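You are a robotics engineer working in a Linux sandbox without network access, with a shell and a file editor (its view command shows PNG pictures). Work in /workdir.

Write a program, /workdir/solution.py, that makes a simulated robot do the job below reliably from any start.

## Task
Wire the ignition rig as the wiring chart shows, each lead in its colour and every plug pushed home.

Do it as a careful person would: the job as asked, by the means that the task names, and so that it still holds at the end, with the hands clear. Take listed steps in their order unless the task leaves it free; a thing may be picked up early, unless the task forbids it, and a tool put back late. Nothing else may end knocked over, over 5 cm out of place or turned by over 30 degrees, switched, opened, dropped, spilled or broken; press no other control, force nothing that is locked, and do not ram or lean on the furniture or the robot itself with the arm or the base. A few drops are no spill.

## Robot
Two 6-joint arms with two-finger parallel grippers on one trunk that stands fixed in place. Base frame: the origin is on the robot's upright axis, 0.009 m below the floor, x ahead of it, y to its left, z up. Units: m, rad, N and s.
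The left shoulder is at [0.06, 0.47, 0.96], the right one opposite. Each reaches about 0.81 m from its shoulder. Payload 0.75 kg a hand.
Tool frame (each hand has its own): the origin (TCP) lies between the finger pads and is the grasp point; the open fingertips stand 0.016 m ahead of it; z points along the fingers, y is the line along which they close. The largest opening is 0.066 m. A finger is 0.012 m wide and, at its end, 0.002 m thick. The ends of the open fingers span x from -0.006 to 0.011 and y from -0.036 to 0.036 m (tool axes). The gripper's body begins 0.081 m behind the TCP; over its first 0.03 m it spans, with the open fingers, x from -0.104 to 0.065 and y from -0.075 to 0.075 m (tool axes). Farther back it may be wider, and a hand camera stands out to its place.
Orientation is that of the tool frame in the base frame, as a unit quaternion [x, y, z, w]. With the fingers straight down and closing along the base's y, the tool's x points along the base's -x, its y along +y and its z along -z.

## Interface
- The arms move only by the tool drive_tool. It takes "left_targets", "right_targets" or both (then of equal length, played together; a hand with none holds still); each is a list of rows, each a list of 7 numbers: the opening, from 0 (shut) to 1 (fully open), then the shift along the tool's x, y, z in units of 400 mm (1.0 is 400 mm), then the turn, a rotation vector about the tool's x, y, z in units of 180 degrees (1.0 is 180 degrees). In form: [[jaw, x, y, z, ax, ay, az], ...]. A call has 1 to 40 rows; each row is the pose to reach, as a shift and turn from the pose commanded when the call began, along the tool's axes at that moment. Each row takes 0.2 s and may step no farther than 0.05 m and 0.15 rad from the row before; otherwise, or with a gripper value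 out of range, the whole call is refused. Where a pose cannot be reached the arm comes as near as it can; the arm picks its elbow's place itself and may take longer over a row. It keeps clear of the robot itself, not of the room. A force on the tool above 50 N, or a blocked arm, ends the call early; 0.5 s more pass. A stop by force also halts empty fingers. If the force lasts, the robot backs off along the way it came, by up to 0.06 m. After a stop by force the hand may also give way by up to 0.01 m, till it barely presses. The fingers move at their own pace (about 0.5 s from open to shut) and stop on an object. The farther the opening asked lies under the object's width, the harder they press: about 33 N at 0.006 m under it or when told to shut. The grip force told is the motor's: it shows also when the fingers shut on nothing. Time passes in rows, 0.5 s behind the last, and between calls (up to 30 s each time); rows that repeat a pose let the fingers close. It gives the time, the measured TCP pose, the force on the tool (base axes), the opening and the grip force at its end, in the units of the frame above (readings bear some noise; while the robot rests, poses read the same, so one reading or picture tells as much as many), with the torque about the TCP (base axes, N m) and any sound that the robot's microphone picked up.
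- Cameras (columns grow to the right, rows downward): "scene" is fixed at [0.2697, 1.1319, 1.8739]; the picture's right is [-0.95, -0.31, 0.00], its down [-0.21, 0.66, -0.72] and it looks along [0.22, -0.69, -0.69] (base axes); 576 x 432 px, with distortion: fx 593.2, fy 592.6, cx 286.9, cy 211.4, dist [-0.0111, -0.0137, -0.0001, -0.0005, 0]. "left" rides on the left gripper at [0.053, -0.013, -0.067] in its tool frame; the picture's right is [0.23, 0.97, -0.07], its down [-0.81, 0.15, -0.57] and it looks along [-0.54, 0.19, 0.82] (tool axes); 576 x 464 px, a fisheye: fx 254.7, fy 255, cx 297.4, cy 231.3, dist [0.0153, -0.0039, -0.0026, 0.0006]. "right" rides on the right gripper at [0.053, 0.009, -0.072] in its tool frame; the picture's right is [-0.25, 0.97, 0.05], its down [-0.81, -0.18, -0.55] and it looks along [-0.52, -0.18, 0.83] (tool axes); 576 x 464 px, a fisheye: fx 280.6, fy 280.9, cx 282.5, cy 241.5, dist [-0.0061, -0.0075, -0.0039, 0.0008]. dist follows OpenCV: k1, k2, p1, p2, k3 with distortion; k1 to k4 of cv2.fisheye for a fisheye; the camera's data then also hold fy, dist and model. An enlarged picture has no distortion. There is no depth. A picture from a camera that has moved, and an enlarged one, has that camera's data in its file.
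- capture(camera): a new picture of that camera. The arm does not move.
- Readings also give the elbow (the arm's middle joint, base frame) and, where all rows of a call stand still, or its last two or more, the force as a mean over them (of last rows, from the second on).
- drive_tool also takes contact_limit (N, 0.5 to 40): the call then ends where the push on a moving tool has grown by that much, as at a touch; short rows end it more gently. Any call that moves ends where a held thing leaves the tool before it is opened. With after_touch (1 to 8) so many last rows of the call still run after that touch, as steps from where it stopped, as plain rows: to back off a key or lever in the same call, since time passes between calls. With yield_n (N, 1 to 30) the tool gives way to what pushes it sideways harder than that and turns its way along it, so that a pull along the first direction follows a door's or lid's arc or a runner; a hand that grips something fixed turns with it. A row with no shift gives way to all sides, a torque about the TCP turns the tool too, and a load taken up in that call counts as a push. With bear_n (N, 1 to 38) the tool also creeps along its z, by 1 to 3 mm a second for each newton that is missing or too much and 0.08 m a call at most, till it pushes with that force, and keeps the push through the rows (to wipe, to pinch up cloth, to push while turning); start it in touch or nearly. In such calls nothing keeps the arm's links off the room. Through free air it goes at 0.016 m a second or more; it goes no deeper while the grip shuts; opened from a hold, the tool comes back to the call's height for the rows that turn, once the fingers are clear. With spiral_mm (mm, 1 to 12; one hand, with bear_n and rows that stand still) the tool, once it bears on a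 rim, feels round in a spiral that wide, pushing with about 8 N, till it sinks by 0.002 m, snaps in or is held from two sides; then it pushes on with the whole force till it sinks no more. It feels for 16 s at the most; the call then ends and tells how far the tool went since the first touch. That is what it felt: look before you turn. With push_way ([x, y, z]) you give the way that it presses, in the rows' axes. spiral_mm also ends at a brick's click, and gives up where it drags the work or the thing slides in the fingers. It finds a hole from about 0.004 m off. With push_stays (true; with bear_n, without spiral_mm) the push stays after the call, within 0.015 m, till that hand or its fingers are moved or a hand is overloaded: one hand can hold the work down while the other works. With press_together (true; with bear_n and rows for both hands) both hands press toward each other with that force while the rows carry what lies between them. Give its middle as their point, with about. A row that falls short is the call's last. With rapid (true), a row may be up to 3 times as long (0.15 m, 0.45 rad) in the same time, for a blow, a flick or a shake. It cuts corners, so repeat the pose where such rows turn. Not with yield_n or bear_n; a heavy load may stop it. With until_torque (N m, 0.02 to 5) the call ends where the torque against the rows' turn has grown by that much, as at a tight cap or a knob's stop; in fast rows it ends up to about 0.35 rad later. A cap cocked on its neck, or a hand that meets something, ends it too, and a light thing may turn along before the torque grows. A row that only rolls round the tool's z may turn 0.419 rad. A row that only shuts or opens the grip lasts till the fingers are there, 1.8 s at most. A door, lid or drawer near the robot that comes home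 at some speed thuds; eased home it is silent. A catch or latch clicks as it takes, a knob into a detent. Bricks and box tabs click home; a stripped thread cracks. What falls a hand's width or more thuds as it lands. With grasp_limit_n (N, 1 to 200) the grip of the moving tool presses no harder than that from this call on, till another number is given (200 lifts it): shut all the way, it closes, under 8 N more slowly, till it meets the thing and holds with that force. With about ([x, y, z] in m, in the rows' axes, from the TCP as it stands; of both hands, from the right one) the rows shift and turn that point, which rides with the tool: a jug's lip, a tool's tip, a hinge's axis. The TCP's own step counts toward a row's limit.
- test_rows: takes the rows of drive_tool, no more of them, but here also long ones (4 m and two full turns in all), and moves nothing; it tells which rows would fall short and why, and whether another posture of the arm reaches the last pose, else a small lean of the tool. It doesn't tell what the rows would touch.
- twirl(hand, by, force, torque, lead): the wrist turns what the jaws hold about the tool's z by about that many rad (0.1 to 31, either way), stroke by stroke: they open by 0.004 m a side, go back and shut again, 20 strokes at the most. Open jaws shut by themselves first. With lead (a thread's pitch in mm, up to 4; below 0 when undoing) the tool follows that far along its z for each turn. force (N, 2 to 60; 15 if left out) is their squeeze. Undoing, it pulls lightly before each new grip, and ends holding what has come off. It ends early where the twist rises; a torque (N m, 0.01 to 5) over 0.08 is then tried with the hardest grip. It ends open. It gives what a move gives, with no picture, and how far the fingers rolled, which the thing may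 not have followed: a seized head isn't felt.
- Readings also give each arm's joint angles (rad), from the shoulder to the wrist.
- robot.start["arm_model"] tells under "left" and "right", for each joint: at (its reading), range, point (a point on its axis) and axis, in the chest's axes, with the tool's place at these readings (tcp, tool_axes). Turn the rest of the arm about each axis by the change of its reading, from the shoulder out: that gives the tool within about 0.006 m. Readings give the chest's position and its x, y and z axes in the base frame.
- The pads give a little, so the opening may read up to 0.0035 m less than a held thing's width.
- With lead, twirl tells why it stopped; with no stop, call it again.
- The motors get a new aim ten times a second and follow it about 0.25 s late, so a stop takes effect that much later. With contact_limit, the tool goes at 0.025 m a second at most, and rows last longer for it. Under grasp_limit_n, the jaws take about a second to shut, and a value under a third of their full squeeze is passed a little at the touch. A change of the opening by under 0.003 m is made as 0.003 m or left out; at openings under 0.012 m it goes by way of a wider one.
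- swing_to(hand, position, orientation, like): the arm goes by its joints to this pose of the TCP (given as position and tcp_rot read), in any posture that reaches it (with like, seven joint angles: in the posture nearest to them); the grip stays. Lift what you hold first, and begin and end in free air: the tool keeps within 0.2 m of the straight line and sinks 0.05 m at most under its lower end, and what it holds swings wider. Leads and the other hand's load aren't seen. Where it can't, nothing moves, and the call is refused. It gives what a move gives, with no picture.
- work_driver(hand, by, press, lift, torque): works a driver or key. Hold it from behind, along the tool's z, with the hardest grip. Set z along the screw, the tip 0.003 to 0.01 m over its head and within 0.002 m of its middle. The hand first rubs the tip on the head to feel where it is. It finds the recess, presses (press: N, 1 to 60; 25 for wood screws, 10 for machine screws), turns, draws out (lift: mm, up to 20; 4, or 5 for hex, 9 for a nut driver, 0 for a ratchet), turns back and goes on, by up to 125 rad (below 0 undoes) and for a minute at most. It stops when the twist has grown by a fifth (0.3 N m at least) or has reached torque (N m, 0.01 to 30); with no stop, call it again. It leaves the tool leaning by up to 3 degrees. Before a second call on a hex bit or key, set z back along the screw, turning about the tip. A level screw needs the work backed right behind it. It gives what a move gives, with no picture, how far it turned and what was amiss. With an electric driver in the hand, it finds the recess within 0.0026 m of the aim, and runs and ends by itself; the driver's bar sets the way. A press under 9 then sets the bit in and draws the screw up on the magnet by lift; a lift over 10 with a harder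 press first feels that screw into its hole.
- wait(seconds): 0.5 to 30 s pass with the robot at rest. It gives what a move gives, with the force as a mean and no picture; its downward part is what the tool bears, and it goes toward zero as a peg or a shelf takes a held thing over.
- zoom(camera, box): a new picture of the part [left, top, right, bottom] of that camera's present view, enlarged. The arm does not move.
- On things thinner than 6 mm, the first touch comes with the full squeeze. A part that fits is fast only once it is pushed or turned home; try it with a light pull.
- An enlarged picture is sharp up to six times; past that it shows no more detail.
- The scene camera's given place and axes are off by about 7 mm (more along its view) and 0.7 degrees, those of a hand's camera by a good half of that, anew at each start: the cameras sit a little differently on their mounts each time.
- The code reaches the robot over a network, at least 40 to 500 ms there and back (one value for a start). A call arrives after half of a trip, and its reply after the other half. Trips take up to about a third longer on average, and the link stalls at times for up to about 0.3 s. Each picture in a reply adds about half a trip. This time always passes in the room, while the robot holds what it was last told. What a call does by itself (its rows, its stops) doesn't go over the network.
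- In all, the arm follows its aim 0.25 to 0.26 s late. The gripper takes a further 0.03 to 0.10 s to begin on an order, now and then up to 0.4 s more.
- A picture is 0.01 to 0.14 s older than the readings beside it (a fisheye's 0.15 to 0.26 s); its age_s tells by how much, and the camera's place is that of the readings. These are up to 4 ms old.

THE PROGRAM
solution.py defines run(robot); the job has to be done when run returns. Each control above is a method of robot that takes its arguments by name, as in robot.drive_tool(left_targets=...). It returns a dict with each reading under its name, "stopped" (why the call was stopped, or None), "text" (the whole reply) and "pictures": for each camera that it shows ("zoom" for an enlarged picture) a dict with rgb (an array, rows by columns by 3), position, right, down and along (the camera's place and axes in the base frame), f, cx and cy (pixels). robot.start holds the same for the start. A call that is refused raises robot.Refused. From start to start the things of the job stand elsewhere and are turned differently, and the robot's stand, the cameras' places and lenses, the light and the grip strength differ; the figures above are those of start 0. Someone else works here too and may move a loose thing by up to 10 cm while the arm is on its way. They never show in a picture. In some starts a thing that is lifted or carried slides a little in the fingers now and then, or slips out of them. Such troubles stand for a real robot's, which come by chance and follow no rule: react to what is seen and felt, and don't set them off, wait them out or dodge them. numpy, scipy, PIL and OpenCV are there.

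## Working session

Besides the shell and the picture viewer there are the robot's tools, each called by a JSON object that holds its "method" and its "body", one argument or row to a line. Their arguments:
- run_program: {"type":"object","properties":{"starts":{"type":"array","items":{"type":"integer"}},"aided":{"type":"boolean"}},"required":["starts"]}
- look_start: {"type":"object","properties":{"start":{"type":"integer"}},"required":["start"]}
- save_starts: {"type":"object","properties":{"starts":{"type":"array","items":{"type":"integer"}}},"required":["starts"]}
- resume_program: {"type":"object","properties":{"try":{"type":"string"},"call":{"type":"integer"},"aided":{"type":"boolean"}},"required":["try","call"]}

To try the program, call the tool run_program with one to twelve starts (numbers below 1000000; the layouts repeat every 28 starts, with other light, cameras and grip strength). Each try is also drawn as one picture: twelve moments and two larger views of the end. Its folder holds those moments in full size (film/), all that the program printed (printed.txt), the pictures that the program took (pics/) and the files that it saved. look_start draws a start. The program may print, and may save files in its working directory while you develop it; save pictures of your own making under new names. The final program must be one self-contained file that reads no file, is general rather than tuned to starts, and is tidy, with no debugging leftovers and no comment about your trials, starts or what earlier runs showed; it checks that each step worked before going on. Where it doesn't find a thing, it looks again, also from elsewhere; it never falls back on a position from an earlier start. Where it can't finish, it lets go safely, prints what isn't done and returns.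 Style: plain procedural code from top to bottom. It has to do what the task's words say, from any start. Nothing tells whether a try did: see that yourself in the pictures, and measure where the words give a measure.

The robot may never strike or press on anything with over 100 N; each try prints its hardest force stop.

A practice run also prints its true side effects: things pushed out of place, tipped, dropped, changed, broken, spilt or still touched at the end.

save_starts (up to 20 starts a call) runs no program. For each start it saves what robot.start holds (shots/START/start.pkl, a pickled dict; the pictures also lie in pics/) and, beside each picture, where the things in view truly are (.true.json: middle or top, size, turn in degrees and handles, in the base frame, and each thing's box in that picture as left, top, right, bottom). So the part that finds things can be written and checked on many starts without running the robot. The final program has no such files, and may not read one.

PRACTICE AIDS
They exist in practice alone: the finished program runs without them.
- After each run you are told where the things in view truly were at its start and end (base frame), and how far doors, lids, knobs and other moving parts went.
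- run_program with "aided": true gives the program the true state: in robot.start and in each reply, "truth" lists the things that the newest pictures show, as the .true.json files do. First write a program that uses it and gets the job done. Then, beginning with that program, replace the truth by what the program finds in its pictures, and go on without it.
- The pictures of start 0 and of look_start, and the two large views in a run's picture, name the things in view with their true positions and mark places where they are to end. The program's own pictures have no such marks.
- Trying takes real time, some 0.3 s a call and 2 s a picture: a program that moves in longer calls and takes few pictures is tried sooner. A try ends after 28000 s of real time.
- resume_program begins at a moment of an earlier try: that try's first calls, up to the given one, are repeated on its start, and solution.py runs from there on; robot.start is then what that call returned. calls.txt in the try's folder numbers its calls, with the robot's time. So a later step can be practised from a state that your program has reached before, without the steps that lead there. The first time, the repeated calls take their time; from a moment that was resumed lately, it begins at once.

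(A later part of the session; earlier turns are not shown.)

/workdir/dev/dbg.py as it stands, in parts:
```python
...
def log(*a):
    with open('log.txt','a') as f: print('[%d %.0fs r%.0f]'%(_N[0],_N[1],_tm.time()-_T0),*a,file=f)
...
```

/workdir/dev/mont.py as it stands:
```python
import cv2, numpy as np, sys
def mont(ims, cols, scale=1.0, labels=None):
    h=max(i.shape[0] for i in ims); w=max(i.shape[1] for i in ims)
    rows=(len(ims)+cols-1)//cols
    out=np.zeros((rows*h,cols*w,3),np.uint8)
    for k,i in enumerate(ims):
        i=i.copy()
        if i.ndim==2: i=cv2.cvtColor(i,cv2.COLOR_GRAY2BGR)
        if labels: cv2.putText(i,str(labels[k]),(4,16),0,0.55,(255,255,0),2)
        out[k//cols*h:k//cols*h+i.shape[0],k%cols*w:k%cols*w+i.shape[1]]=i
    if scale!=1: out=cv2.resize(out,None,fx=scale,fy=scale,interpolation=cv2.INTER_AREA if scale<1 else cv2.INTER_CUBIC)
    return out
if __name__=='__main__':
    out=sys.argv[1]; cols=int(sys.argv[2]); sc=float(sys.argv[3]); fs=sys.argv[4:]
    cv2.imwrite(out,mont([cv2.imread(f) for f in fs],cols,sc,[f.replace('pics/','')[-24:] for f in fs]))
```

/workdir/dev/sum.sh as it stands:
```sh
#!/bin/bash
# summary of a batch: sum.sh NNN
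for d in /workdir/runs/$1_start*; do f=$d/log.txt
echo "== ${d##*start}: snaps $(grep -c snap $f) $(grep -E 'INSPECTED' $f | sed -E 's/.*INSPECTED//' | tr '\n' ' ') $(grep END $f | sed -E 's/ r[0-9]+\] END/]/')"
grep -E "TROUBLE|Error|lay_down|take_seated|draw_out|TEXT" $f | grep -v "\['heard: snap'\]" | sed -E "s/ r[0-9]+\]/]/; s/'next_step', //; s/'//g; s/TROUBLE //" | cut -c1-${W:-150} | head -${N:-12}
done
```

{"method": "run_program", "body": {
  "starts": [113,114,115,116,119,120,121,122,125,127,134,138]
}}

```text
start 113: the program ran to its end; ended at 1707 s after 784 calls; force stops 0; side effects: none; picture: runs/024_start113/film.png
truly, at the start (base frame, m): red plug lead middle [0.597, 0.514, 0.754]; short black plug middle [0.553, 0.416, 0.758], turned 80.0 degrees; long black plug middle [0.603, 0.4, 0.76], turned 41.0 degrees; red plug lead middle [0.531, 0.48, 0.76]; short black plug middle [0.436, 0.435, 0.758], turned 130.0 degrees; long black plug middle [0.447, 0.41, 0.76], turned 177.0 degrees; red plug lead middle [0.579, -0.251, 0.758]; short black plug middle [0.482, -0.213, 0.757], turned 45.0 degrees; long black plug middle [0.497, -0.172, 0.76], turned -29.0 degrees; red plug lead middle [0.641, -0.251, 0.754]; short black plug middle [0.637, -0.144, 0.757], turned 80.0 degrees; long black plug middle [0.689, -0.148, 0.76], turned 120.0 degrees; blue coil lead middle [0.363, 0.039, 0.754]; short black plug middle [0.321, 0.176, 0.757], turned -158.0 degrees; short black plug middle [0.392, -0.102, 0.757], turned 115.0 degrees; yellow wire middle [0.249, 0.28, 0.752]
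truly, at the end (base frame, m): red plug lead middle [0.516, 0.11, 0.963]; short black plug middle [0.443, 0.065, 0.888], turned 154.0 degrees; long black plug middle [0.601, 0.152, 0.857], turned 153.0 degrees; red plug lead middle [0.576, 0.132, 0.92]; short black plug middle [0.486, 0.071, 0.888], turned 124.0 degrees; long black plug middle [0.59, 0.237, 0.856], turned 126.0 degrees; red plug lead middle [0.539, 0.066, 0.968]; short black plug middle [0.491, 0.028, 0.889], turned -143.0 degrees; long black plug middle [0.611, 0.066, 0.856], turned 144.0 degrees; red plug lead middle [0.551, -0.019, 0.926]; short black plug middle [0.448, 0.023, 0.888], turned 126.0 degrees; long black plug middle [0.621, -0.019, 0.856], turned 151.0 degrees; blue coil lead middle [0.471, 0.108, 0.971]; short black plug middle [0.465, 0.163, 0.898], turned -120.0 degrees; short black plug middle [0.467, 0.047, 0.894], turned 154.0 degrees; yellow wire middle [0.455, 0.236, 0.922]

start 114: the program ran to its end; ended at 3454 s after 1896 calls; force stops 0; side effects: none; picture: runs/024_start114/film.png
truly, at the start (base frame, m): red plug lead middle [0.731, 0.345, 0.749]; short black plug middle [0.683, 0.251, 0.753], turned 140.0 degrees; long black plug middle [0.725, 0.23, 0.755], turned 91.0 degrees; red plug lead middle [0.539, 0.298, 0.749]; short black plug middle [0.578, 0.197, 0.753], turned 119.0 degrees; long black plug middle [0.619, 0.219, 0.755], turned 79.0 degrees; red plug lead middle [0.434, -0.461, 0.749]; short black plug middle [0.416, -0.355, 0.753], turned 60.0 degrees; long black plug middle [0.469, -0.352, 0.755], turned 128.0 degrees; red plug lead middle [0.614, -0.461, 0.749]; short black plug middle [0.557, -0.361, 0.753],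 turned 164.0 degrees; long black plug middle [0.64, -0.349, 0.755], turned -18.0 degrees; blue coil lead middle [0.347, -0.086, 0.749]; short black plug middle [0.339, 0.059, 0.753], turned 89.0 degrees; short black plug middle [0.338, -0.231, 0.753], turned 82.0 degrees; yellow wire middle [0.415, 0.291, 0.748]
truly, at the end (base frame, m): red plug lead middle [0.555, -0.02, 0.957]; short black plug middle [0.471, -0.079, 0.886], turned 81.0 degrees; long black plug middle [0.623, 0.052, 0.854], turned 121.0 degrees; red plug lead middle [0.52, -0.051, 0.969]; short black plug middle [0.427, -0.071, 0.886], turned -28.0 degrees; long black plug middle [0.607, -0.035, 0.854], turned 176.0 degrees; red plug lead middle [0.536, -0.109, 0.963]; short black plug middle [0.463, -0.122, 0.886], turned 107.0 degrees; long black plug middle [0.591, -0.122, 0.854], turned 130.0 degrees; red plug lead middle [0.515, -0.186, 0.908]; short black plug middle [0.419, -0.115, 0.886], turned 32.0 degrees; long black plug middle [0.575, -0.208, 0.855], turned 27.0 degrees; blue coil lead middle [0.465, -0.04, 0.971]; short black plug middle [0.478, 0.017, 0.896], turned -16.0 degrees; short black plug middle [0.445, -0.097, 0.892], turned -160.0 degrees; yellow wire middle [0.513, 0.06, 0.902]

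start 115: the program ran to its end; ended at 3270 s after 1969 calls; force stops 8, the hardest at 50 N; side effects: ig lead4 b is still touched; picture: runs/024_start115/film.png
truly, at the start (base frame, m): red plug lead middle [0.53, 0.529, 0.736]; short black plug middle [0.512, 0.417, 0.74], turned 65.0 degrees; long black plug middle [0.587, 0.426, 0.742], turned 120.0 degrees; red plug lead middle [0.369, 0.494, 0.737]; short black plug middle [0.409, 0.396, 0.74], turned -1.0 degrees; long black plug middle [0.459, 0.416, 0.742], turned 50.0 degrees; red plug lead middle [0.56, -0.298, 0.736]; short black plug middle [0.487, -0.219, 0.74], turned 92.0 degrees; long black plug middle [0.528, -0.187, 0.742], turned 169.0 degrees; red plug lead middle [0.705, -0.267, 0.736]; short black plug middle [0.65, -0.174, 0.74], turned 79.0 degrees; long black plug middle [0.698, -0.152, 0.742], turned 156.0 degrees; blue coil lead middle [0.294, 0.209, 0.736]; short black plug middle [0.26, 0.349, 0.74], turned -170.0 degrees; short black plug middle [0.322, 0.067, 0.74], turned -174.0 degrees; yellow wire middle [0.312, 0.439, 0.734]
truly, at the end (base frame, m): red plug lead middle [0.527, 0.182, 0.948]; short black plug middle [0.464, 0.08, 0.88], turned 131.0 degrees; long black plug middle [0.57, 0.262, 0.845], turned 95.0 degrees; red plug lead middle [0.508, 0.118, 0.952]; short black plug middle [0.418, 0.073, 0.88], turned 74.0 degrees; long black plug middle [0.584, 0.171, 0.845], turned 104.0 degrees; red plug lead middle [0.53, 0.032, 0.893]; short black plug middle [0.471, 0.034, 0.88], turned 89.0 degrees; long black plug middle [0.598, 0.079, 0.845], turned 148.0 degrees; red plug lead middle [0.559, 0.016, 0.901]; short black plug middle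 [0.461, 0.067, 0.993], turned 67.0 degrees; long black plug middle [0.612, -0.012, 0.851], turned 60.0 degrees; blue coil lead middle [0.44, 0.115, 0.965]; short black plug middle [0.438, 0.178, 0.89], turned -41.0 degrees; short black plug middle [0.444, 0.053, 0.886], turned 111.0 degrees; yellow wire middle [0.311, 0.439, 0.734]
Not done: the red lead from the cylinder 4 to the near right tower.
Not done: the green lead from the points to the coil minus.
Not done: the yellow lead from the feed to the coil plus.

start 116: the program ran to its end; ended at 2085 s after 843 calls; force stops 0; side effects: none; picture: runs/024_start116/film.png
truly, at the start (base frame, m): red plug lead middle [0.64, 0.494, 0.737]; short black plug middle [0.567, 0.404, 0.74], turned 41.0 degrees; long black plug middle [0.658, 0.377, 0.743], turned 71.0 degrees; red plug lead middle [0.413, 0.507, 0.737]; short black plug middle [0.451, 0.407, 0.74], turned 146.0 degrees; long black plug middle [0.502, 0.433, 0.743], turned 85.0 degrees; red plug lead middle [0.369, -0.267, 0.737]; short black plug middle [0.418, -0.167, 0.74], turned 69.0 degrees; long black plug middle [0.462, -0.204, 0.743], turned 111.0 degrees; red plug lead middle [0.653, -0.254, 0.737]; short black plug middle [0.653, -0.146, 0.74], turned 51.0 degrees; long black plug middle [0.705, -0.151, 0.743], turned 120.0 degrees; blue coil lead middle [0.28, 0.133, 0.737]; short black plug middle [0.28, 0.278, 0.74], turned -5.0 degrees; short black plug middle [0.275, -0.012, 0.74], turned 132.0 degrees; yellow wire middle [0.333, 0.458, 0.735]
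truly, at the end (base frame, m): red plug lead middle [0.506, 0.181, 0.95]; short black plug middle [0.451, 0.09, 0.874], turned 120.0 degrees; long black plug middle [0.572, 0.252, 0.842], turned 50.0 degrees; red plug lead middle [0.49, 0.134, 0.956]; short black plug middle [0.407, 0.088, 0.874], turned -144.0 degrees; long black plug middle [0.576, 0.164, 0.842], turned 97.0 degrees; red plug lead middle [0.528, 0.046, 0.96]; short black plug middle [0.453, 0.046, 0.874], turned 66.0 degrees; long black plug middle [0.579, 0.075, 0.842], turned 172.0 degrees; red plug lead middle [0.49, 0.006, 0.946]; short black plug middle [0.409, 0.044, 0.874], turned 178.0 degrees; long black plug middle [0.583, -0.014, 0.842], turned 52.0 degrees; blue coil lead middle [0.437, 0.123, 0.959]; short black plug middle [0.437, 0.186, 0.885], turned -83.0 degrees; short black plug middle [0.43, 0.067, 0.88], turned 123.0 degrees; yellow wire middle [0.413, 0.254, 0.858]

start 119: the program ran to its end; ended at 3544 s after 1471 calls; force stops 22, the hardest at 57 N; side effects: ig king lead a is still touched; ig king lead b is still touched; ig feed lead a is still touched; ig king lead is still touched; picture: runs/024_start119/film.png
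truly, at the start (base frame, m): red plug lead middle [0.65, 0.286, 0.744]; short black plug middle [0.613, 0.187, 0.747], turned 74.0 degrees; long black plug middle [0.663, 0.174, 0.749], turned 59.0 degrees; red plug lead middle [0.643, 0.256, 0.751]; short black plug middle [0.537, 0.254, 0.747], turned 178.0 degrees; long black plug middle [0.545, 0.2, 0.749], turned 177.0 degrees; red plug lead middle [0.353, -0.392, 0.745]; short black plug middle [0.388, -0.285, 0.747], turned 157.0 degrees; long black plug middle [0.468, -0.353, 0.749], turned 106.0 degrees; red plug lead middle [0.599, -0.445, 0.744]; short black plug middle [0.493, -0.419, 0.747], turned -174.0 degrees; long black plug middle [0.534, -0.347, 0.749], turned 73.0 degrees; blue coil lead middle [0.321, -0.099, 0.744]; short black plug middle [0.346, 0.03, 0.747], turned -5.0 degrees; short black plug middle [0.282, -0.219, 0.747], turned -155.0 degrees; yellow wire middle [0.49, 0.34, 0.742]
truly, at the end (base frame, m): red plug lead middle [0.498, -0.033, 0.919]; short black plug middle [0.453, -0.093, 0.869], turned 27.0 degrees; long black plug middle [0.599, 0.021, 0.839], turned 141.0 degrees; red plug lead middle [0.492, -0.088, 0.922]; short black plug middle [0.413, -0.083, 0.869], turned -66.0 degrees; long black plug middle [0.58, -0.058, 0.839], turned 37.0 degrees; red plug lead middle [0.494, 0.185, 0.744]; short black plug middle [0.42, 0.26, 0.747], turned -180.0 degrees; long black plug middle [0.458, 0.291, 0.749], turned 88.0 degrees; red plug lead middle [0.467, -0.068, 0.954]; short black plug middle [0.444, -0.132, 0.87], turned -98.0 degrees; long black plug middle [0.444, 0.024, 0.874], turned 121.0 degrees; blue coil lead middle [0.108, -0.034, 0.852]; short black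 plug middle [0.171, -0.091, 0.842], turned -178.0 degrees; short black plug middle [0.087, -0.115, 0.843], turned 179.0 degrees; yellow wire middle [0.351, 0.041, 1.065]

start 120: the program ran to its end; ended at 2123 s after 852 calls; force stops 0; side effects: none; picture: runs/024_start120/film.png
truly, at the start (base frame, m): red plug lead middle [0.663, 0.306, 0.738]; short black plug middle [0.648, 0.22, 0.74], turned -11.0 degrees; long black plug middle [0.661, 0.185, 0.742], turned 88.0 degrees; red plug lead middle [0.602, 0.33, 0.738]; short black plug middle [0.508, 0.281, 0.739], turned 126.0 degrees; long black plug middle [0.54, 0.231, 0.742], turned 28.0 degrees; red plug lead middle [0.44, -0.471, 0.738]; short black plug middle [0.365, -0.394, 0.739], turned 43.0 degrees; long black plug middle [0.416, -0.358, 0.742], turned -64.0 degrees; red plug lead middle [0.482, -0.459, 0.738]; short black plug middle [0.488, -0.35, 0.74], turned -3.0 degrees; blue coil lead middle [0.307, -0.031, 0.736]; short black plug middle [0.284, 0.112, 0.739], turned 80.0 degrees; short black plug middle [0.316, -0.175, 0.739], turned 74.0 degrees; yellow wire middle [0.368, 0.218, 0.735]; yellow bullet plug middle [0.304, 0.159, 0.738], turned 36.0 degrees
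truly, at the end (base frame, m): red plug lead middle [0.518, -0.004, 0.948]; short black plug middle [0.446, -0.066, 0.869], turned 17.0 degrees; long black plug middle [0.591, 0.065, 0.838], turned -13.0 degrees; red plug lead middle [0.483, -0.02, 0.942]; short black plug middle [0.403, -0.059, 0.869], turned -139.0 degrees; long black plug middle [0.578, -0.02, 0.838], turned 120.0 degrees; red plug lead middle [0.514, -0.096, 0.945]; short black plug middle [0.439, -0.108, 0.869], turned 67.0 degrees; long black plug middle [0.564, -0.104, 0.838], turned 171.0 degrees; red plug lead middle [0.479, -0.16, 0.943]; short black plug middle [0.396, -0.102, 0.869], turned 66.0 degrees; long black plug middle [0.551, -0.189, 0.838], turned -45.0 degrees; blue coil lead middle [0.435, -0.03, 0.953]; short black plug middle [0.451, 0.028, 0.879], turned -1.0 degrees; short black plug middle [0.421, -0.084, 0.875], turned -61.0 degrees; yellow wire middle [0.475, 0.082, 0.912]

start 121: the program ran to its end; ended at 1709 s after 842 calls; force stops 0; side effects: none; picture: runs/024_start121/film.png
truly, at the start (base frame, m): red plug lead middle [0.485, 0.387, 0.744]; short black plug middle [0.466, 0.284, 0.748], turned -151.0 degrees; long black plug middle [0.525, 0.28, 0.748], turned 80.0 degrees; red plug lead middle [0.441, 0.345, 0.745]; short black plug middle [0.383, 0.254, 0.746], turned -19.0 degrees; long black plug middle [0.429, 0.236, 0.748], turned 58.0 degrees; red plug lead middle [0.465, -0.408, 0.743]; short black plug middle [0.435, -0.308, 0.746], turned 110.0 degrees; long black plug middle [0.487, -0.296, 0.748], turned 70.0 degrees; red plug lead middle [0.727, -0.314, 0.743]; short black plug middle [0.694, -0.22, 0.746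], turned 18.0 degrees; long black plug middle [0.73, -0.201, 0.748], turned 89.0 degrees; blue coil lead middle [0.284, -0.026, 0.743]; short black plug middle [0.309, 0.115, 0.746], turned -4.0 degrees; short black plug middle [0.269, -0.168, 0.746], turned -175.0 degrees; yellow wire middle [0.294, 0.281, 0.742]
truly, at the end (base frame, m): red plug lead middle [0.479, 0.003, 0.941]; short black plug middle [0.406, -0.045, 0.867], turned 100.0 degrees; long black plug middle [0.545, 0.046, 0.838], turned 106.0 degrees; red plug lead middle [0.488, 0.046, 0.942]; short black plug middle [0.445, -0.037, 0.867], turned 100.0 degrees; long black plug middle [0.529, 0.124, 0.837], turned 97.0 degrees; red plug lead middle [0.512, -0.036, 0.937]; short black plug middle [0.453, -0.076, 0.867], turned 30.0 degrees; long black plug middle [0.561, -0.032, 0.837], turned 150.0 degrees; red plug lead middle [0.506, -0.107, 0.948]; short black plug middle [0.414, -0.084, 0.867], turned 29.0 degrees; long black plug middle [0.576, -0.11, 0.837], turned -58.0 degrees; blue coil lead middle [0.428, -0.007, 0.95]; short black plug middle [0.419, 0.047, 0.876], turned -7.0 degrees; short black plug middle [0.429, -0.06, 0.872], turned -165.0 degrees; yellow wire middle [0.407, 0.104, 0.921]

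start 122: the program ran to its end; ended at 2840 s after 1772 calls; force stops 0; side effects: none; picture: runs/024_start122/film.png
truly, at the start (base frame, m): red plug lead middle [0.639, 0.303, 0.748]; short black plug middle [0.611, 0.198, 0.752], turned 119.0 degrees; long black plug middle [0.663, 0.189, 0.755], turned 41.0 degrees; red plug lead middle [0.433, 0.314, 0.748]; short black plug middle [0.42, 0.197, 0.752], turned -15.0 degrees; long black plug middle [0.518, 0.237, 0.755], turned 167.0 degrees; red plug lead middle [0.426, -0.465, 0.754]; short black plug middle [0.375, -0.373, 0.753], turned 15.0 degrees; long black plug middle [0.406, -0.351, 0.756], turned 7.0 degrees; red plug lead middle [0.472, -0.501, 0.753]; short black plug middle [0.505, -0.415, 0.754], turned -118.0 degrees; long black plug middle [0.545, -0.416, 0.755], turned 150.0 degrees; blue coil lead middle [0.28, 0.018, 0.748]; short black plug middle [0.304, 0.162, 0.752], turned 149.0 degrees; short black plug middle [0.255, -0.126, 0.752], turned 126.0 degrees; yellow wire middle [0.336, 0.269, 0.747]
truly, at the end (base frame, m): red plug lead middle [0.483, -0.008, 0.959]; short black plug middle [0.421, -0.086, 0.891], turned -88.0 degrees; long black plug middle [0.575, 0.058, 0.858], turned 148.0 degrees; red plug lead middle [0.473, -0.049, 0.96]; short black plug middle [0.376, -0.079, 0.891], turned 27.0 degrees; long black plug middle [0.562, -0.033, 0.857], turned 123.0 degrees; red plug lead middle [0.491, -0.126, 0.964]; short black plug middle [0.415, -0.131, 0.891], turned 119.0 degrees; long black plug middle [0.549, -0.124, 0.857], turned 78.0 degrees; red plug lead middle [0.454, -0.172, 0.959]; short black plug middle [0.369, -0.125, 0.892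], turned 38.0 degrees; long black plug middle [0.537, -0.216, 0.857], turned 3.0 degrees; blue coil lead middle [0.407, -0.046, 0.976]; short black plug middle [0.425, 0.015, 0.902], turned -94.0 degrees; short black plug middle [0.395, -0.105, 0.898], turned -62.0 degrees; yellow wire middle [0.4, 0.064, 0.882]

start 125: the program ran to its end; ended at 1747 s after 820 calls; force stops 0; side effects: none; picture: runs/024_start125/film.png
truly, at the start (base frame, m): red plug lead middle [0.597, 0.32, 0.739]; short black plug middle [0.563, 0.215, 0.742], turned 65.0 degrees; long black plug middle [0.648, 0.214, 0.745], turned 97.0 degrees; red plug lead middle [0.5, 0.297, 0.739]; short black plug middle [0.451, 0.199, 0.742], turned 65.0 degrees; long black plug middle [0.529, 0.184, 0.745], turned 110.0 degrees; red plug lead middle [0.397, -0.39, 0.739]; short black plug middle [0.394, -0.283, 0.742], turned -123.0 degrees; long black plug middle [0.45, -0.292, 0.745], turned 125.0 degrees; red plug lead middle [0.621, -0.339, 0.739]; short black plug middle [0.651, -0.222, 0.742], turned 121.0 degrees; long black plug middle [0.746, -0.323, 0.745], turned -22.0 degrees; blue coil lead middle [0.329, 0.028, 0.739]; short black plug middle [0.299, 0.166, 0.742], turned 16.0 degrees; short black plug middle [0.324, -0.114, 0.742], turned 173.0 degrees; yellow wire middle [0.452, 0.318, 0.74]
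truly, at the end (base frame, m): red plug lead middle [0.522, -0.005, 0.938]; short black plug middle [0.453, -0.074, 0.866], turned 126.0 degrees; long black plug middle [0.58, 0.061, 0.836], turned 107.0 degrees; red plug lead middle [0.487, -0.036, 0.942]; short black plug middle [0.413, -0.071, 0.865], turned -62.0 degrees; long black plug middle [0.574, -0.02, 0.835], turned 112.0 degrees; red plug lead middle [0.518, -0.089, 0.938]; short black plug middle [0.45, -0.114, 0.866], turned 69.0 degrees; long black plug middle [0.568, -0.101, 0.836], turned 151.0 degrees; red plug lead middle [0.514, -0.139, 0.904]; short black plug middle [0.41, -0.111, 0.865], turned 99.0 degrees; long black plug middle [0.562, -0.182, 0.836], turned 103.0 degrees; blue coil lead middle [0.445, -0.041, 0.948]; short black plug middle [0.451, 0.015, 0.875], turned -101.0 degrees; short black plug middle [0.431, -0.092, 0.87], turned -163.0 degrees; yellow wire middle [0.456, 0.063, 0.917]

start 127: the program ran to its end; ended at 1981 s after 916 calls; force stops 0; side effects: none; picture: runs/024_start127/film.png
truly, at the start (base frame, m): red plug lead middle [0.537, 0.418, 0.743]; short black plug middle [0.569, 0.318, 0.745], turned -17.0 degrees; long black plug middle [0.598, 0.323, 0.747], turned 85.0 degrees; red plug lead middle [0.527, 0.352, 0.749]; short black plug middle [0.441, 0.3, 0.745], turned -60.0 degrees; long black plug middle [0.461, 0.265, 0.75], turned -46.0 degrees; red plug lead middle [0.528, -0.394, 0.741]; short black plug middle [0.472, -0.302, 0.744], turned 78.0 degrees; long black plug middle [0.519, -0.279, 0.747], turned 125.0 degrees; red plug lead middle [0.6, -0.346, 0.743]; short black plug middle [0.6, -0.24, 0.745],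 turned 163.0 degrees; long black plug middle [0.663, -0.246, 0.747], turned 161.0 degrees; blue coil lead middle [0.303, -0.066, 0.741]; short black plug middle [0.322, 0.079, 0.744], turned 21.0 degrees; short black plug middle [0.302, -0.211, 0.744], turned -168.0 degrees; yellow wire middle [0.237, 0.28, 0.739]
truly, at the end (base frame, m): red plug lead middle [0.485, 0.035, 0.929]; short black plug middle [0.408, -0.028, 0.88], turned 48.0 degrees; long black plug middle [0.573, 0.061, 0.847], turned 112.0 degrees; red plug lead middle [0.508, 0.069, 0.94]; short black plug middle [0.453, -0.023, 0.88], turned -81.0 degrees; long black plug middle [0.562, 0.15, 0.847], turned -12.0 degrees; red plug lead middle [0.521, -0.02, 0.943]; short black plug middle [0.458, -0.068, 0.88], turned 38.0 degrees; long black plug middle [0.583, -0.028, 0.847], turned 137.0 degrees; red plug lead middle [0.515, -0.063, 0.942]; short black plug middle [0.413, -0.073, 0.88], turned 127.0 degrees; long black plug middle [0.594, -0.118, 0.847], turned 25.0 degrees; blue coil lead middle [0.436, 0.012, 0.965]; short black plug middle [0.431, 0.073, 0.891], turned -84.0 degrees; short black plug middle [0.433, -0.048, 0.886], turned -138.0 degrees; yellow wire middle [0.403, 0.138, 0.936]

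start 134: the program ran to its end; ended at 1802 s after 893 calls; force stops 1, the hardest at 59 N; side effects: none; picture: runs/024_start134/film.png
truly, at the start (base frame, m): red plug lead middle [0.515, 0.564, 0.745]; short black plug middle [0.504, 0.442, 0.748], turned 45.0 degrees; long black plug middle [0.618, 0.493, 0.751], turned 164.0 degrees; red plug lead middle [0.412, 0.524, 0.745]; short black plug middle [0.383, 0.423, 0.748], turned 148.0 degrees; long black plug middle [0.415, 0.409, 0.751], turned 29.0 degrees; red plug lead middle [0.574, -0.249, 0.748]; short black plug middle [0.476, -0.203, 0.749], turned 51.0 degrees; long black plug middle [0.508, -0.151, 0.752], turned 20.0 degrees; red plug lead middle [0.61, -0.219, 0.745]; short black plug middle [0.56, -0.123, 0.748], turned 109.0 degrees; long black plug middle [0.609, -0.103, 0.751], turned 150.0 degrees; blue coil lead middle [0.262, 0.138, 0.745]; short black plug middle [0.265, 0.283, 0.748], turned -167.0 degrees; short black plug middle [0.265, -0.005, 0.748], turned -165.0 degrees; yellow wire middle [0.281, 0.483, 0.743]
truly, at the end (base frame, m): red plug lead middle [0.46, 0.215, 0.957]; short black plug middle [0.43, 0.111, 0.887], turned -64.0 degrees; long black plug middle [0.521, 0.299, 0.854], turned -133.0 degrees; red plug lead middle [0.467, 0.155, 0.963]; short black plug middle [0.386, 0.1, 0.887], turned 78.0 degrees; long black plug middle [0.542, 0.21, 0.853], turned 89.0 degrees; red plug lead middle [0.488, 0.121, 0.949]; short black plug middle [0.441, 0.066, 0.887], turned 136.0 degrees; long black plug middle [0.563, 0.12, 0.853], turned 139.0 degrees; red plug lead middle [0.486, 0.028, 0.95]; short black plug middle [0.396, 0.055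, 0.887], turned 159.0 degrees; long black plug middle [0.584, 0.031, 0.853], turned 50.0 degrees; blue coil lead middle [0.407, 0.143, 0.973]; short black plug middle [0.397, 0.205, 0.898], turned -74.0 degrees; short black plug middle [0.413, 0.083, 0.893], turned 151.0 degrees; yellow wire middle [0.359, 0.264, 0.937]

start 138: the program ran to its end; ended at 2180 s after 970 calls; force stops 23, the hardest at 78 N; side effects: none; picture: runs/024_start138/film.png
truly, at the start (base frame, m): red plug lead middle [0.638, 0.234, 0.751]; short black plug middle [0.636, 0.127, 0.754], turned 142.0 degrees; long black plug middle [0.699, 0.135, 0.757], turned 84.0 degrees; red plug lead middle [0.541, 0.228, 0.751]; short black plug middle [0.512, 0.121, 0.754], turned 57.0 degrees; long black plug middle [0.6, 0.124, 0.757], turned 145.0 degrees; red plug lead middle [0.496, -0.505, 0.751]; short black plug middle [0.396, -0.443, 0.754], turned 176.0 degrees; long black plug middle [0.524, -0.379, 0.757], turned 128.0 degrees; red plug lead middle [0.582, -0.564, 0.751]; short black plug middle [0.548, -0.463, 0.754], turned 72.0 degrees; long black plug middle [0.599, -0.452, 0.757], turned 133.0 degrees; blue coil lead middle [0.348, -0.03, 0.751]; short black plug middle [0.379, 0.111, 0.754], turned 5.0 degrees; short black plug middle [0.325, -0.173, 0.754], turned 147.0 degrees; yellow wire middle [0.366, 0.165, 0.75]
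truly, at the end (base frame, m): red plug lead middle [0.543, -0.148, 0.965]; short black plug middle [0.455, -0.163, 0.882], turned -51.0 degrees; long black plug middle [0.625, -0.118, 0.851], turned -152.0 degrees; red plug lead middle [0.572, -0.067, 0.939]; short black plug middle [0.606, -0.075, 0.861], turned -70.0 degrees; long black plug middle [0.636, -0.034, 0.852], turned -69.0 degrees; red plug lead middle [0.566, -0.198, 0.955]; short black plug middle [0.492, -0.21, 0.882], turned 60.0 degrees; long black plug middle [0.615, -0.202, 0.851], turned 45.0 degrees; red plug lead middle [0.535, -0.243, 0.948]; short black plug middle [0.45, -0.205, 0.882], turned 58.0 degrees; long black plug middle [0.605, -0.286, 0.851], turned 24.0 degrees; blue coil lead middle [0.489, -0.128, 0.965]; short black plug middle [0.499, -0.076, 0.892], turned -86.0 degrees; short black plug middle [0.473, -0.187, 0.888], turned 86.0 degrees; yellow wire middle [0.531, -0.034, 0.899]
```

```bash
cd /workdir; N=14 dev/sum.sh 024
```

```text
== 113: snaps 14  14 set()  [784 1707s] real 2839 cpu 246
== 114: snaps 15  14 set()  [1896 3454s] real 5961 cpu 525
[64 145s] the left hand did not get hold of its plug [pick_up, close_on]
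[94 203s] MARK lay_down left
[211 448s] MARK lay_down left
[703 1407s] the hole of the cylinder 4 was not found [plug_in, find_hole]
[709 1422s] MARK draw_out right cylinder 4
[808 1525s] the hole of the cylinder 4 was not found [plug_in, find_hole]
[813 1532s] MARK draw_out right cylinder 4
[912 1635s] the hole of the cylinder 4 was not found [plug_in, find_hole]
[917 1641s] MARK draw_out right cylinder 4
[1016 1742s] the hole of the cylinder 4 was not found [plug_in, find_hole]
[1021 1749s] MARK draw_out right cylinder 4
[1120 1850s] the hole of the cylinder 4 was not found [plug_in, find_hole]
[1125 1856s] MARK draw_out right cylinder 4
[1224 1956s] the hole of the cylinder 4 was not found [plug_in, find_hole]
== 115: snaps 9  9 set()  8 set()  8 set()  8 set()  [1622 3268s] real 5180 cpu 263
[305 753s] TEXT [stopped in row 9 (left hand): the force on the tool passed its limit at 50 N (the readings are from after the stop); the commanded po
[306 754s] the arm was stopped: stopped in row 9 (left hand): the force on the tool passed its limit at 50 N (the readings are from after the stop); t
[309 759s] TEXT [stopped in row 6 (left hand): the force on the tool passed its limit at 50 N (the readings are from after the stop); the commanded po
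[310 760s] the arm was stopped: stopped in row 6 (left hand): the force on the tool passed its limit at 50 N (the readings are from after the stop); t
[313 765s] TEXT [stopped in row 6 (left hand): the force on the tool passed its limit at 50 N (the readings are from after the stop); the commanded po
[314 766s] the arm was stopped: stopped in row 6 (left hand): the force on the tool passed its limit at 50 N (the readings are from after the stop); t
[317 771s] TEXT [stopped in row 5 (left hand): the force on the tool passed its limit at 50 N (the readings are from after the stop); the commanded po
[318 772s] the arm was stopped: stopped in row 5 (left hand): the force on the tool passed its limit at 50 N (the readings are from after the stop); t
[325 799s] the right arm fell short [hand_over, travel, follow, move]
[503 1224s] MARK lay_down right
[644 1571s] the plug does not go home in the cylinder 4 [plug_in, seat]
[649 1586s] MARK draw_out right cylinder 4
[649 1586s] row 1 steps farther than a row can; nothing moved [recover, draw_out, bear, send, send, f, call]
[654 1595s] MARK draw_out right cylinder 4
== 116: snaps 14  14 set()  [843 2085s] real 3347 cpu 288
[91 258s] the hanging plug is not seen [take_hanging, see_hanging]
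[118 376s] the hanging plug is not seen [take_hanging, see_hanging]
[273 775s] MARK lay_down left
[337 959s] the right arm fell short [bring_both, travel_to_best, follow, move]
[341 964s] the right arm fell short [bring_both, travel_to_best, follow, move]
[345 970s] the right arm fell short [bring_both, travel_to_best, follow, move]
== 119: snaps 7  [1471 3544s] real 6001 cpu 640
[379 892s] a plug is no longer where it was seen [pick_up]
[396 929s] a plug is no longer where it was seen [pick_up]
[411 965s] a plug is no longer where it was seen [pick_up]
[518 1191s] TEXT [stopped in row 3 (right hand): the force on the tool passed its limit at 52 N (the readings are from after the stop); the commanded 
[519 1191s] the arm was stopped: stopped in row 3 (right hand): the force on the tool passed its limit at 52 N (the readings are from after the stop);
[522 1198s] TEXT [stopped in row 11 (right hand): the force on the tool passed its limit at 50 N (the readings are from after the stop); the commanded
[524 1200s] the arm was stopped: stopped in row 11 (right hand): the force on the tool passed its limit at 50 N (the readings are from after the stop)
[524 1200s] no clear way was found for the arms [let_hang, travel, follow]
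[524 1200s] MARK lay_down left
[528 1221s] MARK lay_down right
[528 1221s] there is no room to hold a lead up [lay_down, hold_up, travel_to_best, best_of]
[542 1263s] a plug is no longer where it was seen [pick_up]
[557 1298s] a plug is no longer where it was seen [pick_up]
[583 1350s] MARK lay_down right
== 120: snaps 14  14 set()  [852 2122s] real 3138 cpu 247
[158 424s] a plug is no longer where it was seen [pick_up]
[300 764s] a plug is no longer where it was seen [pick_up]
[323 816s] TEXT [stopped in row 5 (left hand): the held thing left the tool; the commanded pose is now the measured one]
[324 818s] the arm was stopped: stopped in row 5 (left hand): the held thing left the tool; the commanded pose is now the measured one [pick_up, move_
[361 923s] the left hand does not see the plug that it is to take [hand_over, take]
== 121: snaps 13  14 set()  [842 1709s] real 2807 cpu 226
[414 864s] MARK lay_down right
[755 1553s] the hole of the points was not found [plug_in, find_hole]
[760 1560s] MARK draw_out right points
== 122: snaps 14  14 set()  [1772 2840s] real 4391 cpu 328
[297 620s] TEXT ["left hand out of reach, approached as far as the arm can: row 7 (row 7: the arm would meet the robots body; short by 0.005 m and 0.0
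[297 620s] a plug could not be gripped deeply enough [pick_up]
[331 682s] the left hand did not get hold of its plug [pick_up, close_on]
[367 749s] a plug could not be gripped deeply enough [pick_up]
[384 794s] a plug is no longer where it was seen [pick_up]
[588 1112s] the hole of the coil tower was not found [plug_in, find_hole]
[593 1119s] MARK draw_out left coil tower
[728 1396s] the right hand does not see the plug that it is to take [hand_over, take]
[1107 2075s] the hole of the feed was not found [plug_in, find_hole]
[1112 2082s] MARK draw_out left feed
[1211 2174s] the hole of the feed was not found [plug_in, find_hole]
[1216 2180s] MARK draw_out left feed
[1315 2276s] the hole of the feed was not found [plug_in, find_hole]
[1320 2283s] MARK draw_out left feed
== 125: snaps 14  14 set()  [820 1747s] real 2937 cpu 255
[62 162s] TEXT [heard: thud]
[162 378s] there is no room to take the hanging plug [take_hanging, best_of]
== 127: snaps 14  14 set()  [916 1981s] real 3132 cpu 268
[192 403s] a plug could not be gripped deeply enough [pick_up]
[207 442s] a plug is no longer where it was seen [pick_up]
[255 564s] no clear way was found for the arms [hand_over, travel, follow]
== 134: snaps 14  14 set()  [893 1802s] real 3050 cpu 248
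[250 541s] MARK lay_down left
[333 752s] TEXT [stopped in row 7 (left hand): the force on the tool passed its limit at 59 N (the readings are from after the stop); the commanded po
[334 752s] the arm was stopped: stopped in row 7 (left hand): the force on the tool passed its limit at 59 N (the readings are from after the stop); t
[350 790s] the right arm fell short [hand_over, let_go, draw_back, move]
[592 1217s] the hole of the near right tower was not found [plug_in, find_hole]
[594 1218s] MARK draw_out right near right tower
== 138: snaps 14  14 set()  [970 2180s] real 3355 cpu 231
[64 179s] MARK lay_down left
[161 398s] TEXT [stopped in row 8 (right hand): the force on the tool passed its limit at 50 N (the readings are from after the stop); the commanded p
[162 399s] the arm was stopped: stopped in row 8 (right hand): the force on the tool passed its limit at 50 N (the readings are from after the stop); 
[168 415s] TEXT [stopped in row 6 (right hand): the force on the tool passed its limit at 50 N (the readings are from after the stop); the commanded p
[169 416s] the arm was stopped: stopped in row 6 (right hand): the force on the tool passed its limit at 50 N (the readings are from after the stop); 
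[175 427s] TEXT [stopped in row 5 (right hand): the force on the tool passed its limit at 50 N (the readings are from after the stop); the commanded p
[176 428s] the arm was stopped: stopped in row 5 (right hand): the force on the tool passed its limit at 50 N (the readings are from after the stop); 
[182 443s] TEXT [stopped in row 5 (right hand): the force on the tool passed its limit at 50 N (the readings are from after the stop); the commanded p
[183 444s] the arm was stopped: stopped in row 5 (right hand): the force on the tool passed its limit at 50 N (the readings are from after the stop); 
[189 458s] TEXT [stopped in row 5 (right hand): the force on the tool passed its limit at 50 N (the readings are from after the stop); the commanded p
[190 459s] the arm was stopped: stopped in row 5 (right hand): the force on the tool passed its limit at 50 N (the readings are from after the stop); 
[196 474s] TEXT [stopped in row 5 (right hand): the force on the tool passed its limit at 50 N (the readings are from after the stop); the commanded p
[197 475s] the arm was stopped: stopped in row 5 (right hand): the force on the tool passed its limit at 50 N (the readings are from after the stop); 
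[203 489s] TEXT [stopped in row 5 (right hand): the force on the tool passed its limit at 50 N (the readings are from after the stop); the commanded p
```

```bash
cd /workdir && sed -i 's/grep -v "\\\[.heard: snap.\\\]"/grep -Ev "heard: snap|TEXT ..stopped"/' dev/sum.sh && sed -i "s/s\/TROUBLE \/\/\"/s\/TROUBLE \/\/; s\/the arm was stopped: stopped in row \/STOP \/; s\/the force on the tool passed its limit at\/\/; s\/.the readings are from after the stop.; the commanded pose is now the measured one\/\/\"/" dev/sum.sh && cat dev/sum.sh && cat > dev/seq.sh <<'E'
#!/bin/bash
# seq.sh RUN from to : very compact step log
grep -Ev "TEXT ..stopped|steer|  rest |push_home|PLAN|bear|mouth|hold_up $|  rig |find_plug $|recover $|  other|stands${4:+|$4}" /workdir/runs/$1/log.txt | awk -F'[][ ]' -v a=$2 -v b=$3 '$2>=a && $2<=b' | sed -E "s/the arm was stopped: stopped in row /STOP /; s/the force on the tool passed its limit at//; s/.the readings are from after the stop.; the commanded pose is now the measured one//; s/ [0-9]+s r[0-9]+\]/]/; s/proud.shallow/ps/; s/ tail \(array.*//; s/ [-0-9.]+ [-0-9.]+ [-0-9.]+ phi/ phi/; s/MARK //; s/'//g; s/next_step, //; s/left/L/g; s/right/R/g; s/  +/ /g" | cut -c1-${W:-120} | uniq -f1
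E
dev/seq.sh 024_start138 100 330
```

```text
#!/bin/bash
# summary of a batch: sum.sh NNN
for d in /workdir/runs/$1_start*; do f=$d/log.txt
echo "== ${d##*start}: snaps $(grep -c snap $f) $(grep -E 'INSPECTED' $f | sed -E 's/.*INSPECTED//' | tr '\n' ' ') $(grep END $f | sed -E 's/ r[0-9]+\] END/]/')"
grep -E "TROUBLE|Error|lay_down|take_seated|draw_out|TEXT" $f | grep -Ev "heard: snap|TEXT ..stopped" | sed -E "s/ r[0-9]+\]/]/; s/'next_step', //; s/'//g; s/TROUBLE //; s/the arm was stopped: stopped in row /STOP /; s/the force on the tool passed its limit at//; s/.the readings are from after the stop.; the commanded pose is now the measured one//" | cut -c1-${W:-150} | head -${N:-12}
done
[112] hold R 0.87 phi 65.4 short open 13.8 bite 14.0 ps 17.3 0.5
[112] bring_both R far L tower
[114] plug_in R far L tower
[116] hold R 0.91 phi 65.6 short open 14.7 bite 13.9 ps 17.3 0.6
[125] hold R 0.85 phi 64.9 short open 14.7 bite 13.9 ps 17.3 0.6
[127] hold R 0.80 phi 65.0 short open 14.7 bite 13.8 ps 17.2 0.6
[128] TEXT [heard: snap]
[132] hand_over R
[134] hold L phi -89.9 long open 9.3 bite 6.9 ps -18.2 5.1
[142] hold R 0.55 phi 48.4 long open 19.2 bite 13.3 ps 18.0 1.3
[145] hold R 0.79 phi 47.8 long open 18.6 bite 13.7 ps 18.1 0.9
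[146] plug_in R cylinder 1
[148] hold R 0.82 phi 47.9 long open 19.5 bite 13.6 ps 18.1 1.0
[154] hold R 0.79 phi 47.6 long open 19.7 bite 13.8 ps 18.1 0.8
[156] hold R 0.70 phi 47.2 long open 19.8 bite 13.8 ps 18.1 0.8
[157] TEXT [heard: snap]
[162] TROUBLE STOP 8 (R hand): 50 N [plug_in, seat, travel, follow, move, send, send]
[169] TROUBLE STOP 6 (R hand): 50 N [recover, let_go, draw_back, move, send, send]
[176] TROUBLE STOP 5 (R hand): 50 N [recover, let_go, draw_back, move, send, send]
[216] TROUBLE the L arm fell short [recover, travel, follow, move]
[219] TROUBLE STOP 4 (R hand): 50 N [travel, follow, move, send, send]
[221] TROUBLE STOP 4 (R hand): 51 N [travel, follow, move, send, send]
[223] TROUBLE STOP 4 (R hand): 56 N [travel, follow, move, send, send]
[225] TROUBLE STOP 4 (R hand): 57 N [travel, follow, move, send, send]
[225] wire blue
[227] TROUBLE STOP 4 (R hand): 58 N [find_plug, travel, follow, move, send, send]
[234] TROUBLE STOP 4 (R hand): 50 N [recover, let_go, draw_back, move, send, send]
[286] TROUBLE STOP 3 (R hand): 64 N [travel, follow, move, send, send]
[288] TROUBLE the L arm fell short [travel, follow, move]
[291] TROUBLE STOP 5 (R hand): the arm was blocked (hand on something outside); the commanded pose is now the measured o
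[293] TROUBLE STOP 5 (R hand): 78 N [travel, follow, move, send, send]
[293] wire blue
[294] TEXT [heard: pop]
[299] seen [(blue, short, 0.85), (blue, short, 0.79), (yellow, bullet, 0.79), (yellow, bullet, 0.75)]
[299] pick_up L
[314] hold L 0.83 phi 65.6 short open 14.1 bite 6.3 ps 18.2 8.1
[315] hold_up L
[317] hold L 0.79 phi 66.0 short open 13.9 bite 5.5 ps 18.3 8.9
[317] hand_over R
[320] hold L 0.78 phi 66.6 short open 13.9 bite -0.4 ps 18.2 14.8
[328] hold R phi 102.6 short open 5.4 bite 10.8 ps -14.0 2.8
[330] hand_over L
```

View /workdir/runs/024_start138/film.png

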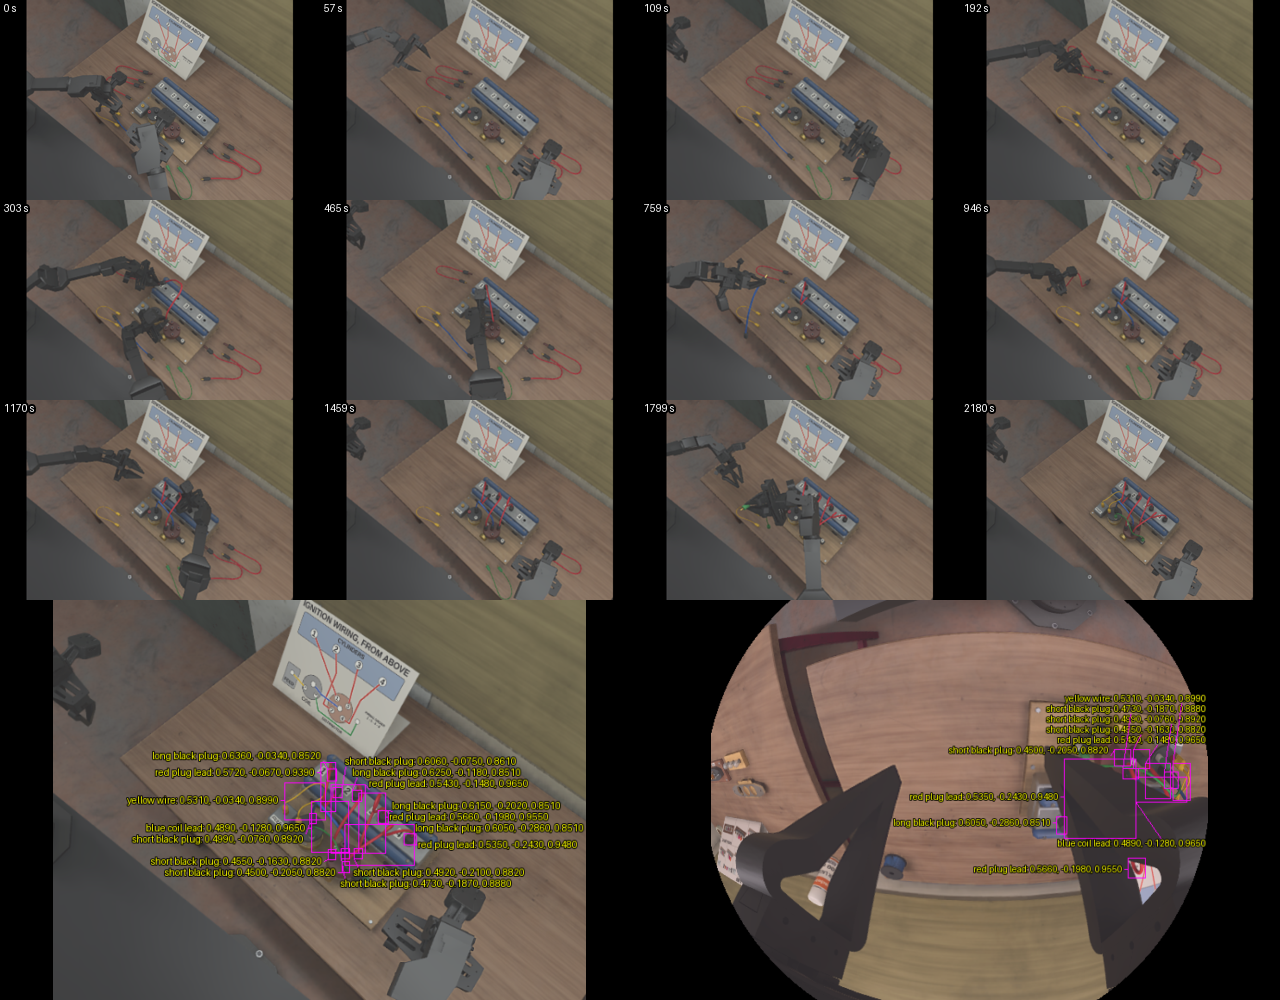

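```bash
cd /workdir && ls runs/024_start138/film | tr '\n' ' '; cat dev/views.py; cat dev/util.py; grep PLAN runs/024_start138/log.txt; grep -E "stands" runs/024_start138/log.txt | grep "far left"
```

```text
00_0s.png 01_57s.png 02_109s.png 03_192s.png 04_303s.png 05_465s.png 06_759s.png 07_946s.png 08_1170s.png 09_1459s.png 10_1799s.png 11_2180s.png # usage: views.py run from to [cols scale] [who filter]
from util import *
run,a,b=sys.argv[1],int(sys.argv[2]),int(sys.argv[3])
cols=int(sys.argv[4]) if len(sys.argv)>4 else 4
side=int(sys.argv[5]) if len(sys.argv)>5 else 320
flt=sys.argv[6] if len(sys.argv)>6 else ''
ims=[]
for r in recs(run,'view'):
    if a<=r['n']<=b and (not flt or any(f in r['who'][:1] for f in flt.split(','))):
        im=cv2.imdecode(r['view']['rgb'],1);s=side/max(im.shape[:2]);im=cv2.resize(im,None,fx=s,fy=s,interpolation=cv2.INTER_AREA)
        c=np.zeros((side,side,3),np.uint8);c[:im.shape[0],:im.shape[1]]=np.clip(im*1.25,0,255)[:side,:side]
        cv2.putText(c,'%d %s %s'%(r['n'],r['view']['hand'][0],r['who'][0]),(3,14),0,.5,(0,255,255),1,cv2.LINE_AA);ims.append(c)
while len(ims)%cols: ims.append(ims[0]*0)
save('views',np.vstack([np.hstack(ims[i:i+cols]) for i in range(0,len(ims),cols)]))
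import sys,pickle,cv2,numpy as np,glob
sys.path.insert(0,'/workdir/dev')
from mont import mont
def load(run):
    st,L=pickle.load(open(f'/workdir/runs/{run}/log.pkl','rb'))
    for r in L:
        for p in r['pictures'].values(): p['rgb']=cv2.imdecode(p['rgb'],1)
    return st,L
def save(name,im): cv2.imwrite(f'/workdir/v/{name}.png',im[...,::-1] if im.ndim==3 else im)
def recs(run,kind=None):
    out=[]
    with open(glob.glob(f'/workdir/runs/{run}*/log.pkl')[0] if '_' not in run else f'/workdir/runs/{run}/log.pkl','rb') as f:
        while True:
            try: r=pickle.load(f)
            except EOFError: break
            if kind is None or r['kind']==kind: out.append(r)
    return out
def source(extra=()):
    import types
    m=types.ModuleType('S');txt=''.join(open(f).read() for f in sorted(glob.glob('/workdir/src/*.py'))+list(extra))
    open('/tmp/S.py','w').write(txt);exec(compile(txt,'/tmp/S.py','exec'),m.__dict__);return m
def restore(S,r):
    import copy
    j,a=copy.deepcopy(r['state']);S.job.clear();S.job.update(j);S.arms.clear();S.arms.update(a)
    if 'view' in r:
        v=dict(r['view']);v['hands']=[(np.linalg.inv(S.tool_pose(h))@v['pose'],a[h]['opening']) for h in a];v['rgb']=cv2.imdecode(v['rgb'],1);return S.prepared(v)
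np.set_printoptions(precision=4,suppress=True,linewidth=200)
def draw(S,v,plugs,gain=1.2):
    im=np.clip(v['rgb']*gain,0,255).astype(np.uint8)
    for p in plugs:
        _,uv,_=S.plug_outline(v,p['kind'],p['pose'],.0012)
        for u in uv: cv2.circle(im,tuple(np.rint(u*8).astype(int)),6,(0,255,255),-1,cv2.LINE_AA,3)
        if len(uv): cv2.putText(im,'%s %s %.2f'%(p.get('colour',''),p['kind'][0],p['fit']),tuple((uv.mean(0)+[10,-10]).astype(int)),0,.5,(255,255,255),1,cv2.LINE_AA)
    return im
[43 130s r114] PLAN red r:far left tower 65, r:cylinder 1 48 | blue r:centre tower 65, l:coil tower 65 | red r:near left tower 65, r:cylinder 2 48 | red r:far right tower 65, r:cylinder 3 48 | red r:near right tower 65, r:cylinder 4 48 | green l:coil minus 72, r:points 65 | yellow r:coil plus 65, l:feed 65
[928 2096s r3290]   stands left far left tower None ['0.26']
[946 2115s r3311]   stands right far left tower None ['0.21']
[952 2127s r3320]   stands left far left tower None ['0.22']
[957 2140s r3329]   stands right far left tower None ['0.21']
[963 2158s r3341]   stands left far left tower None ['0.33']
[969 2175s r3352]   stands right far left tower None ['0.22']
```

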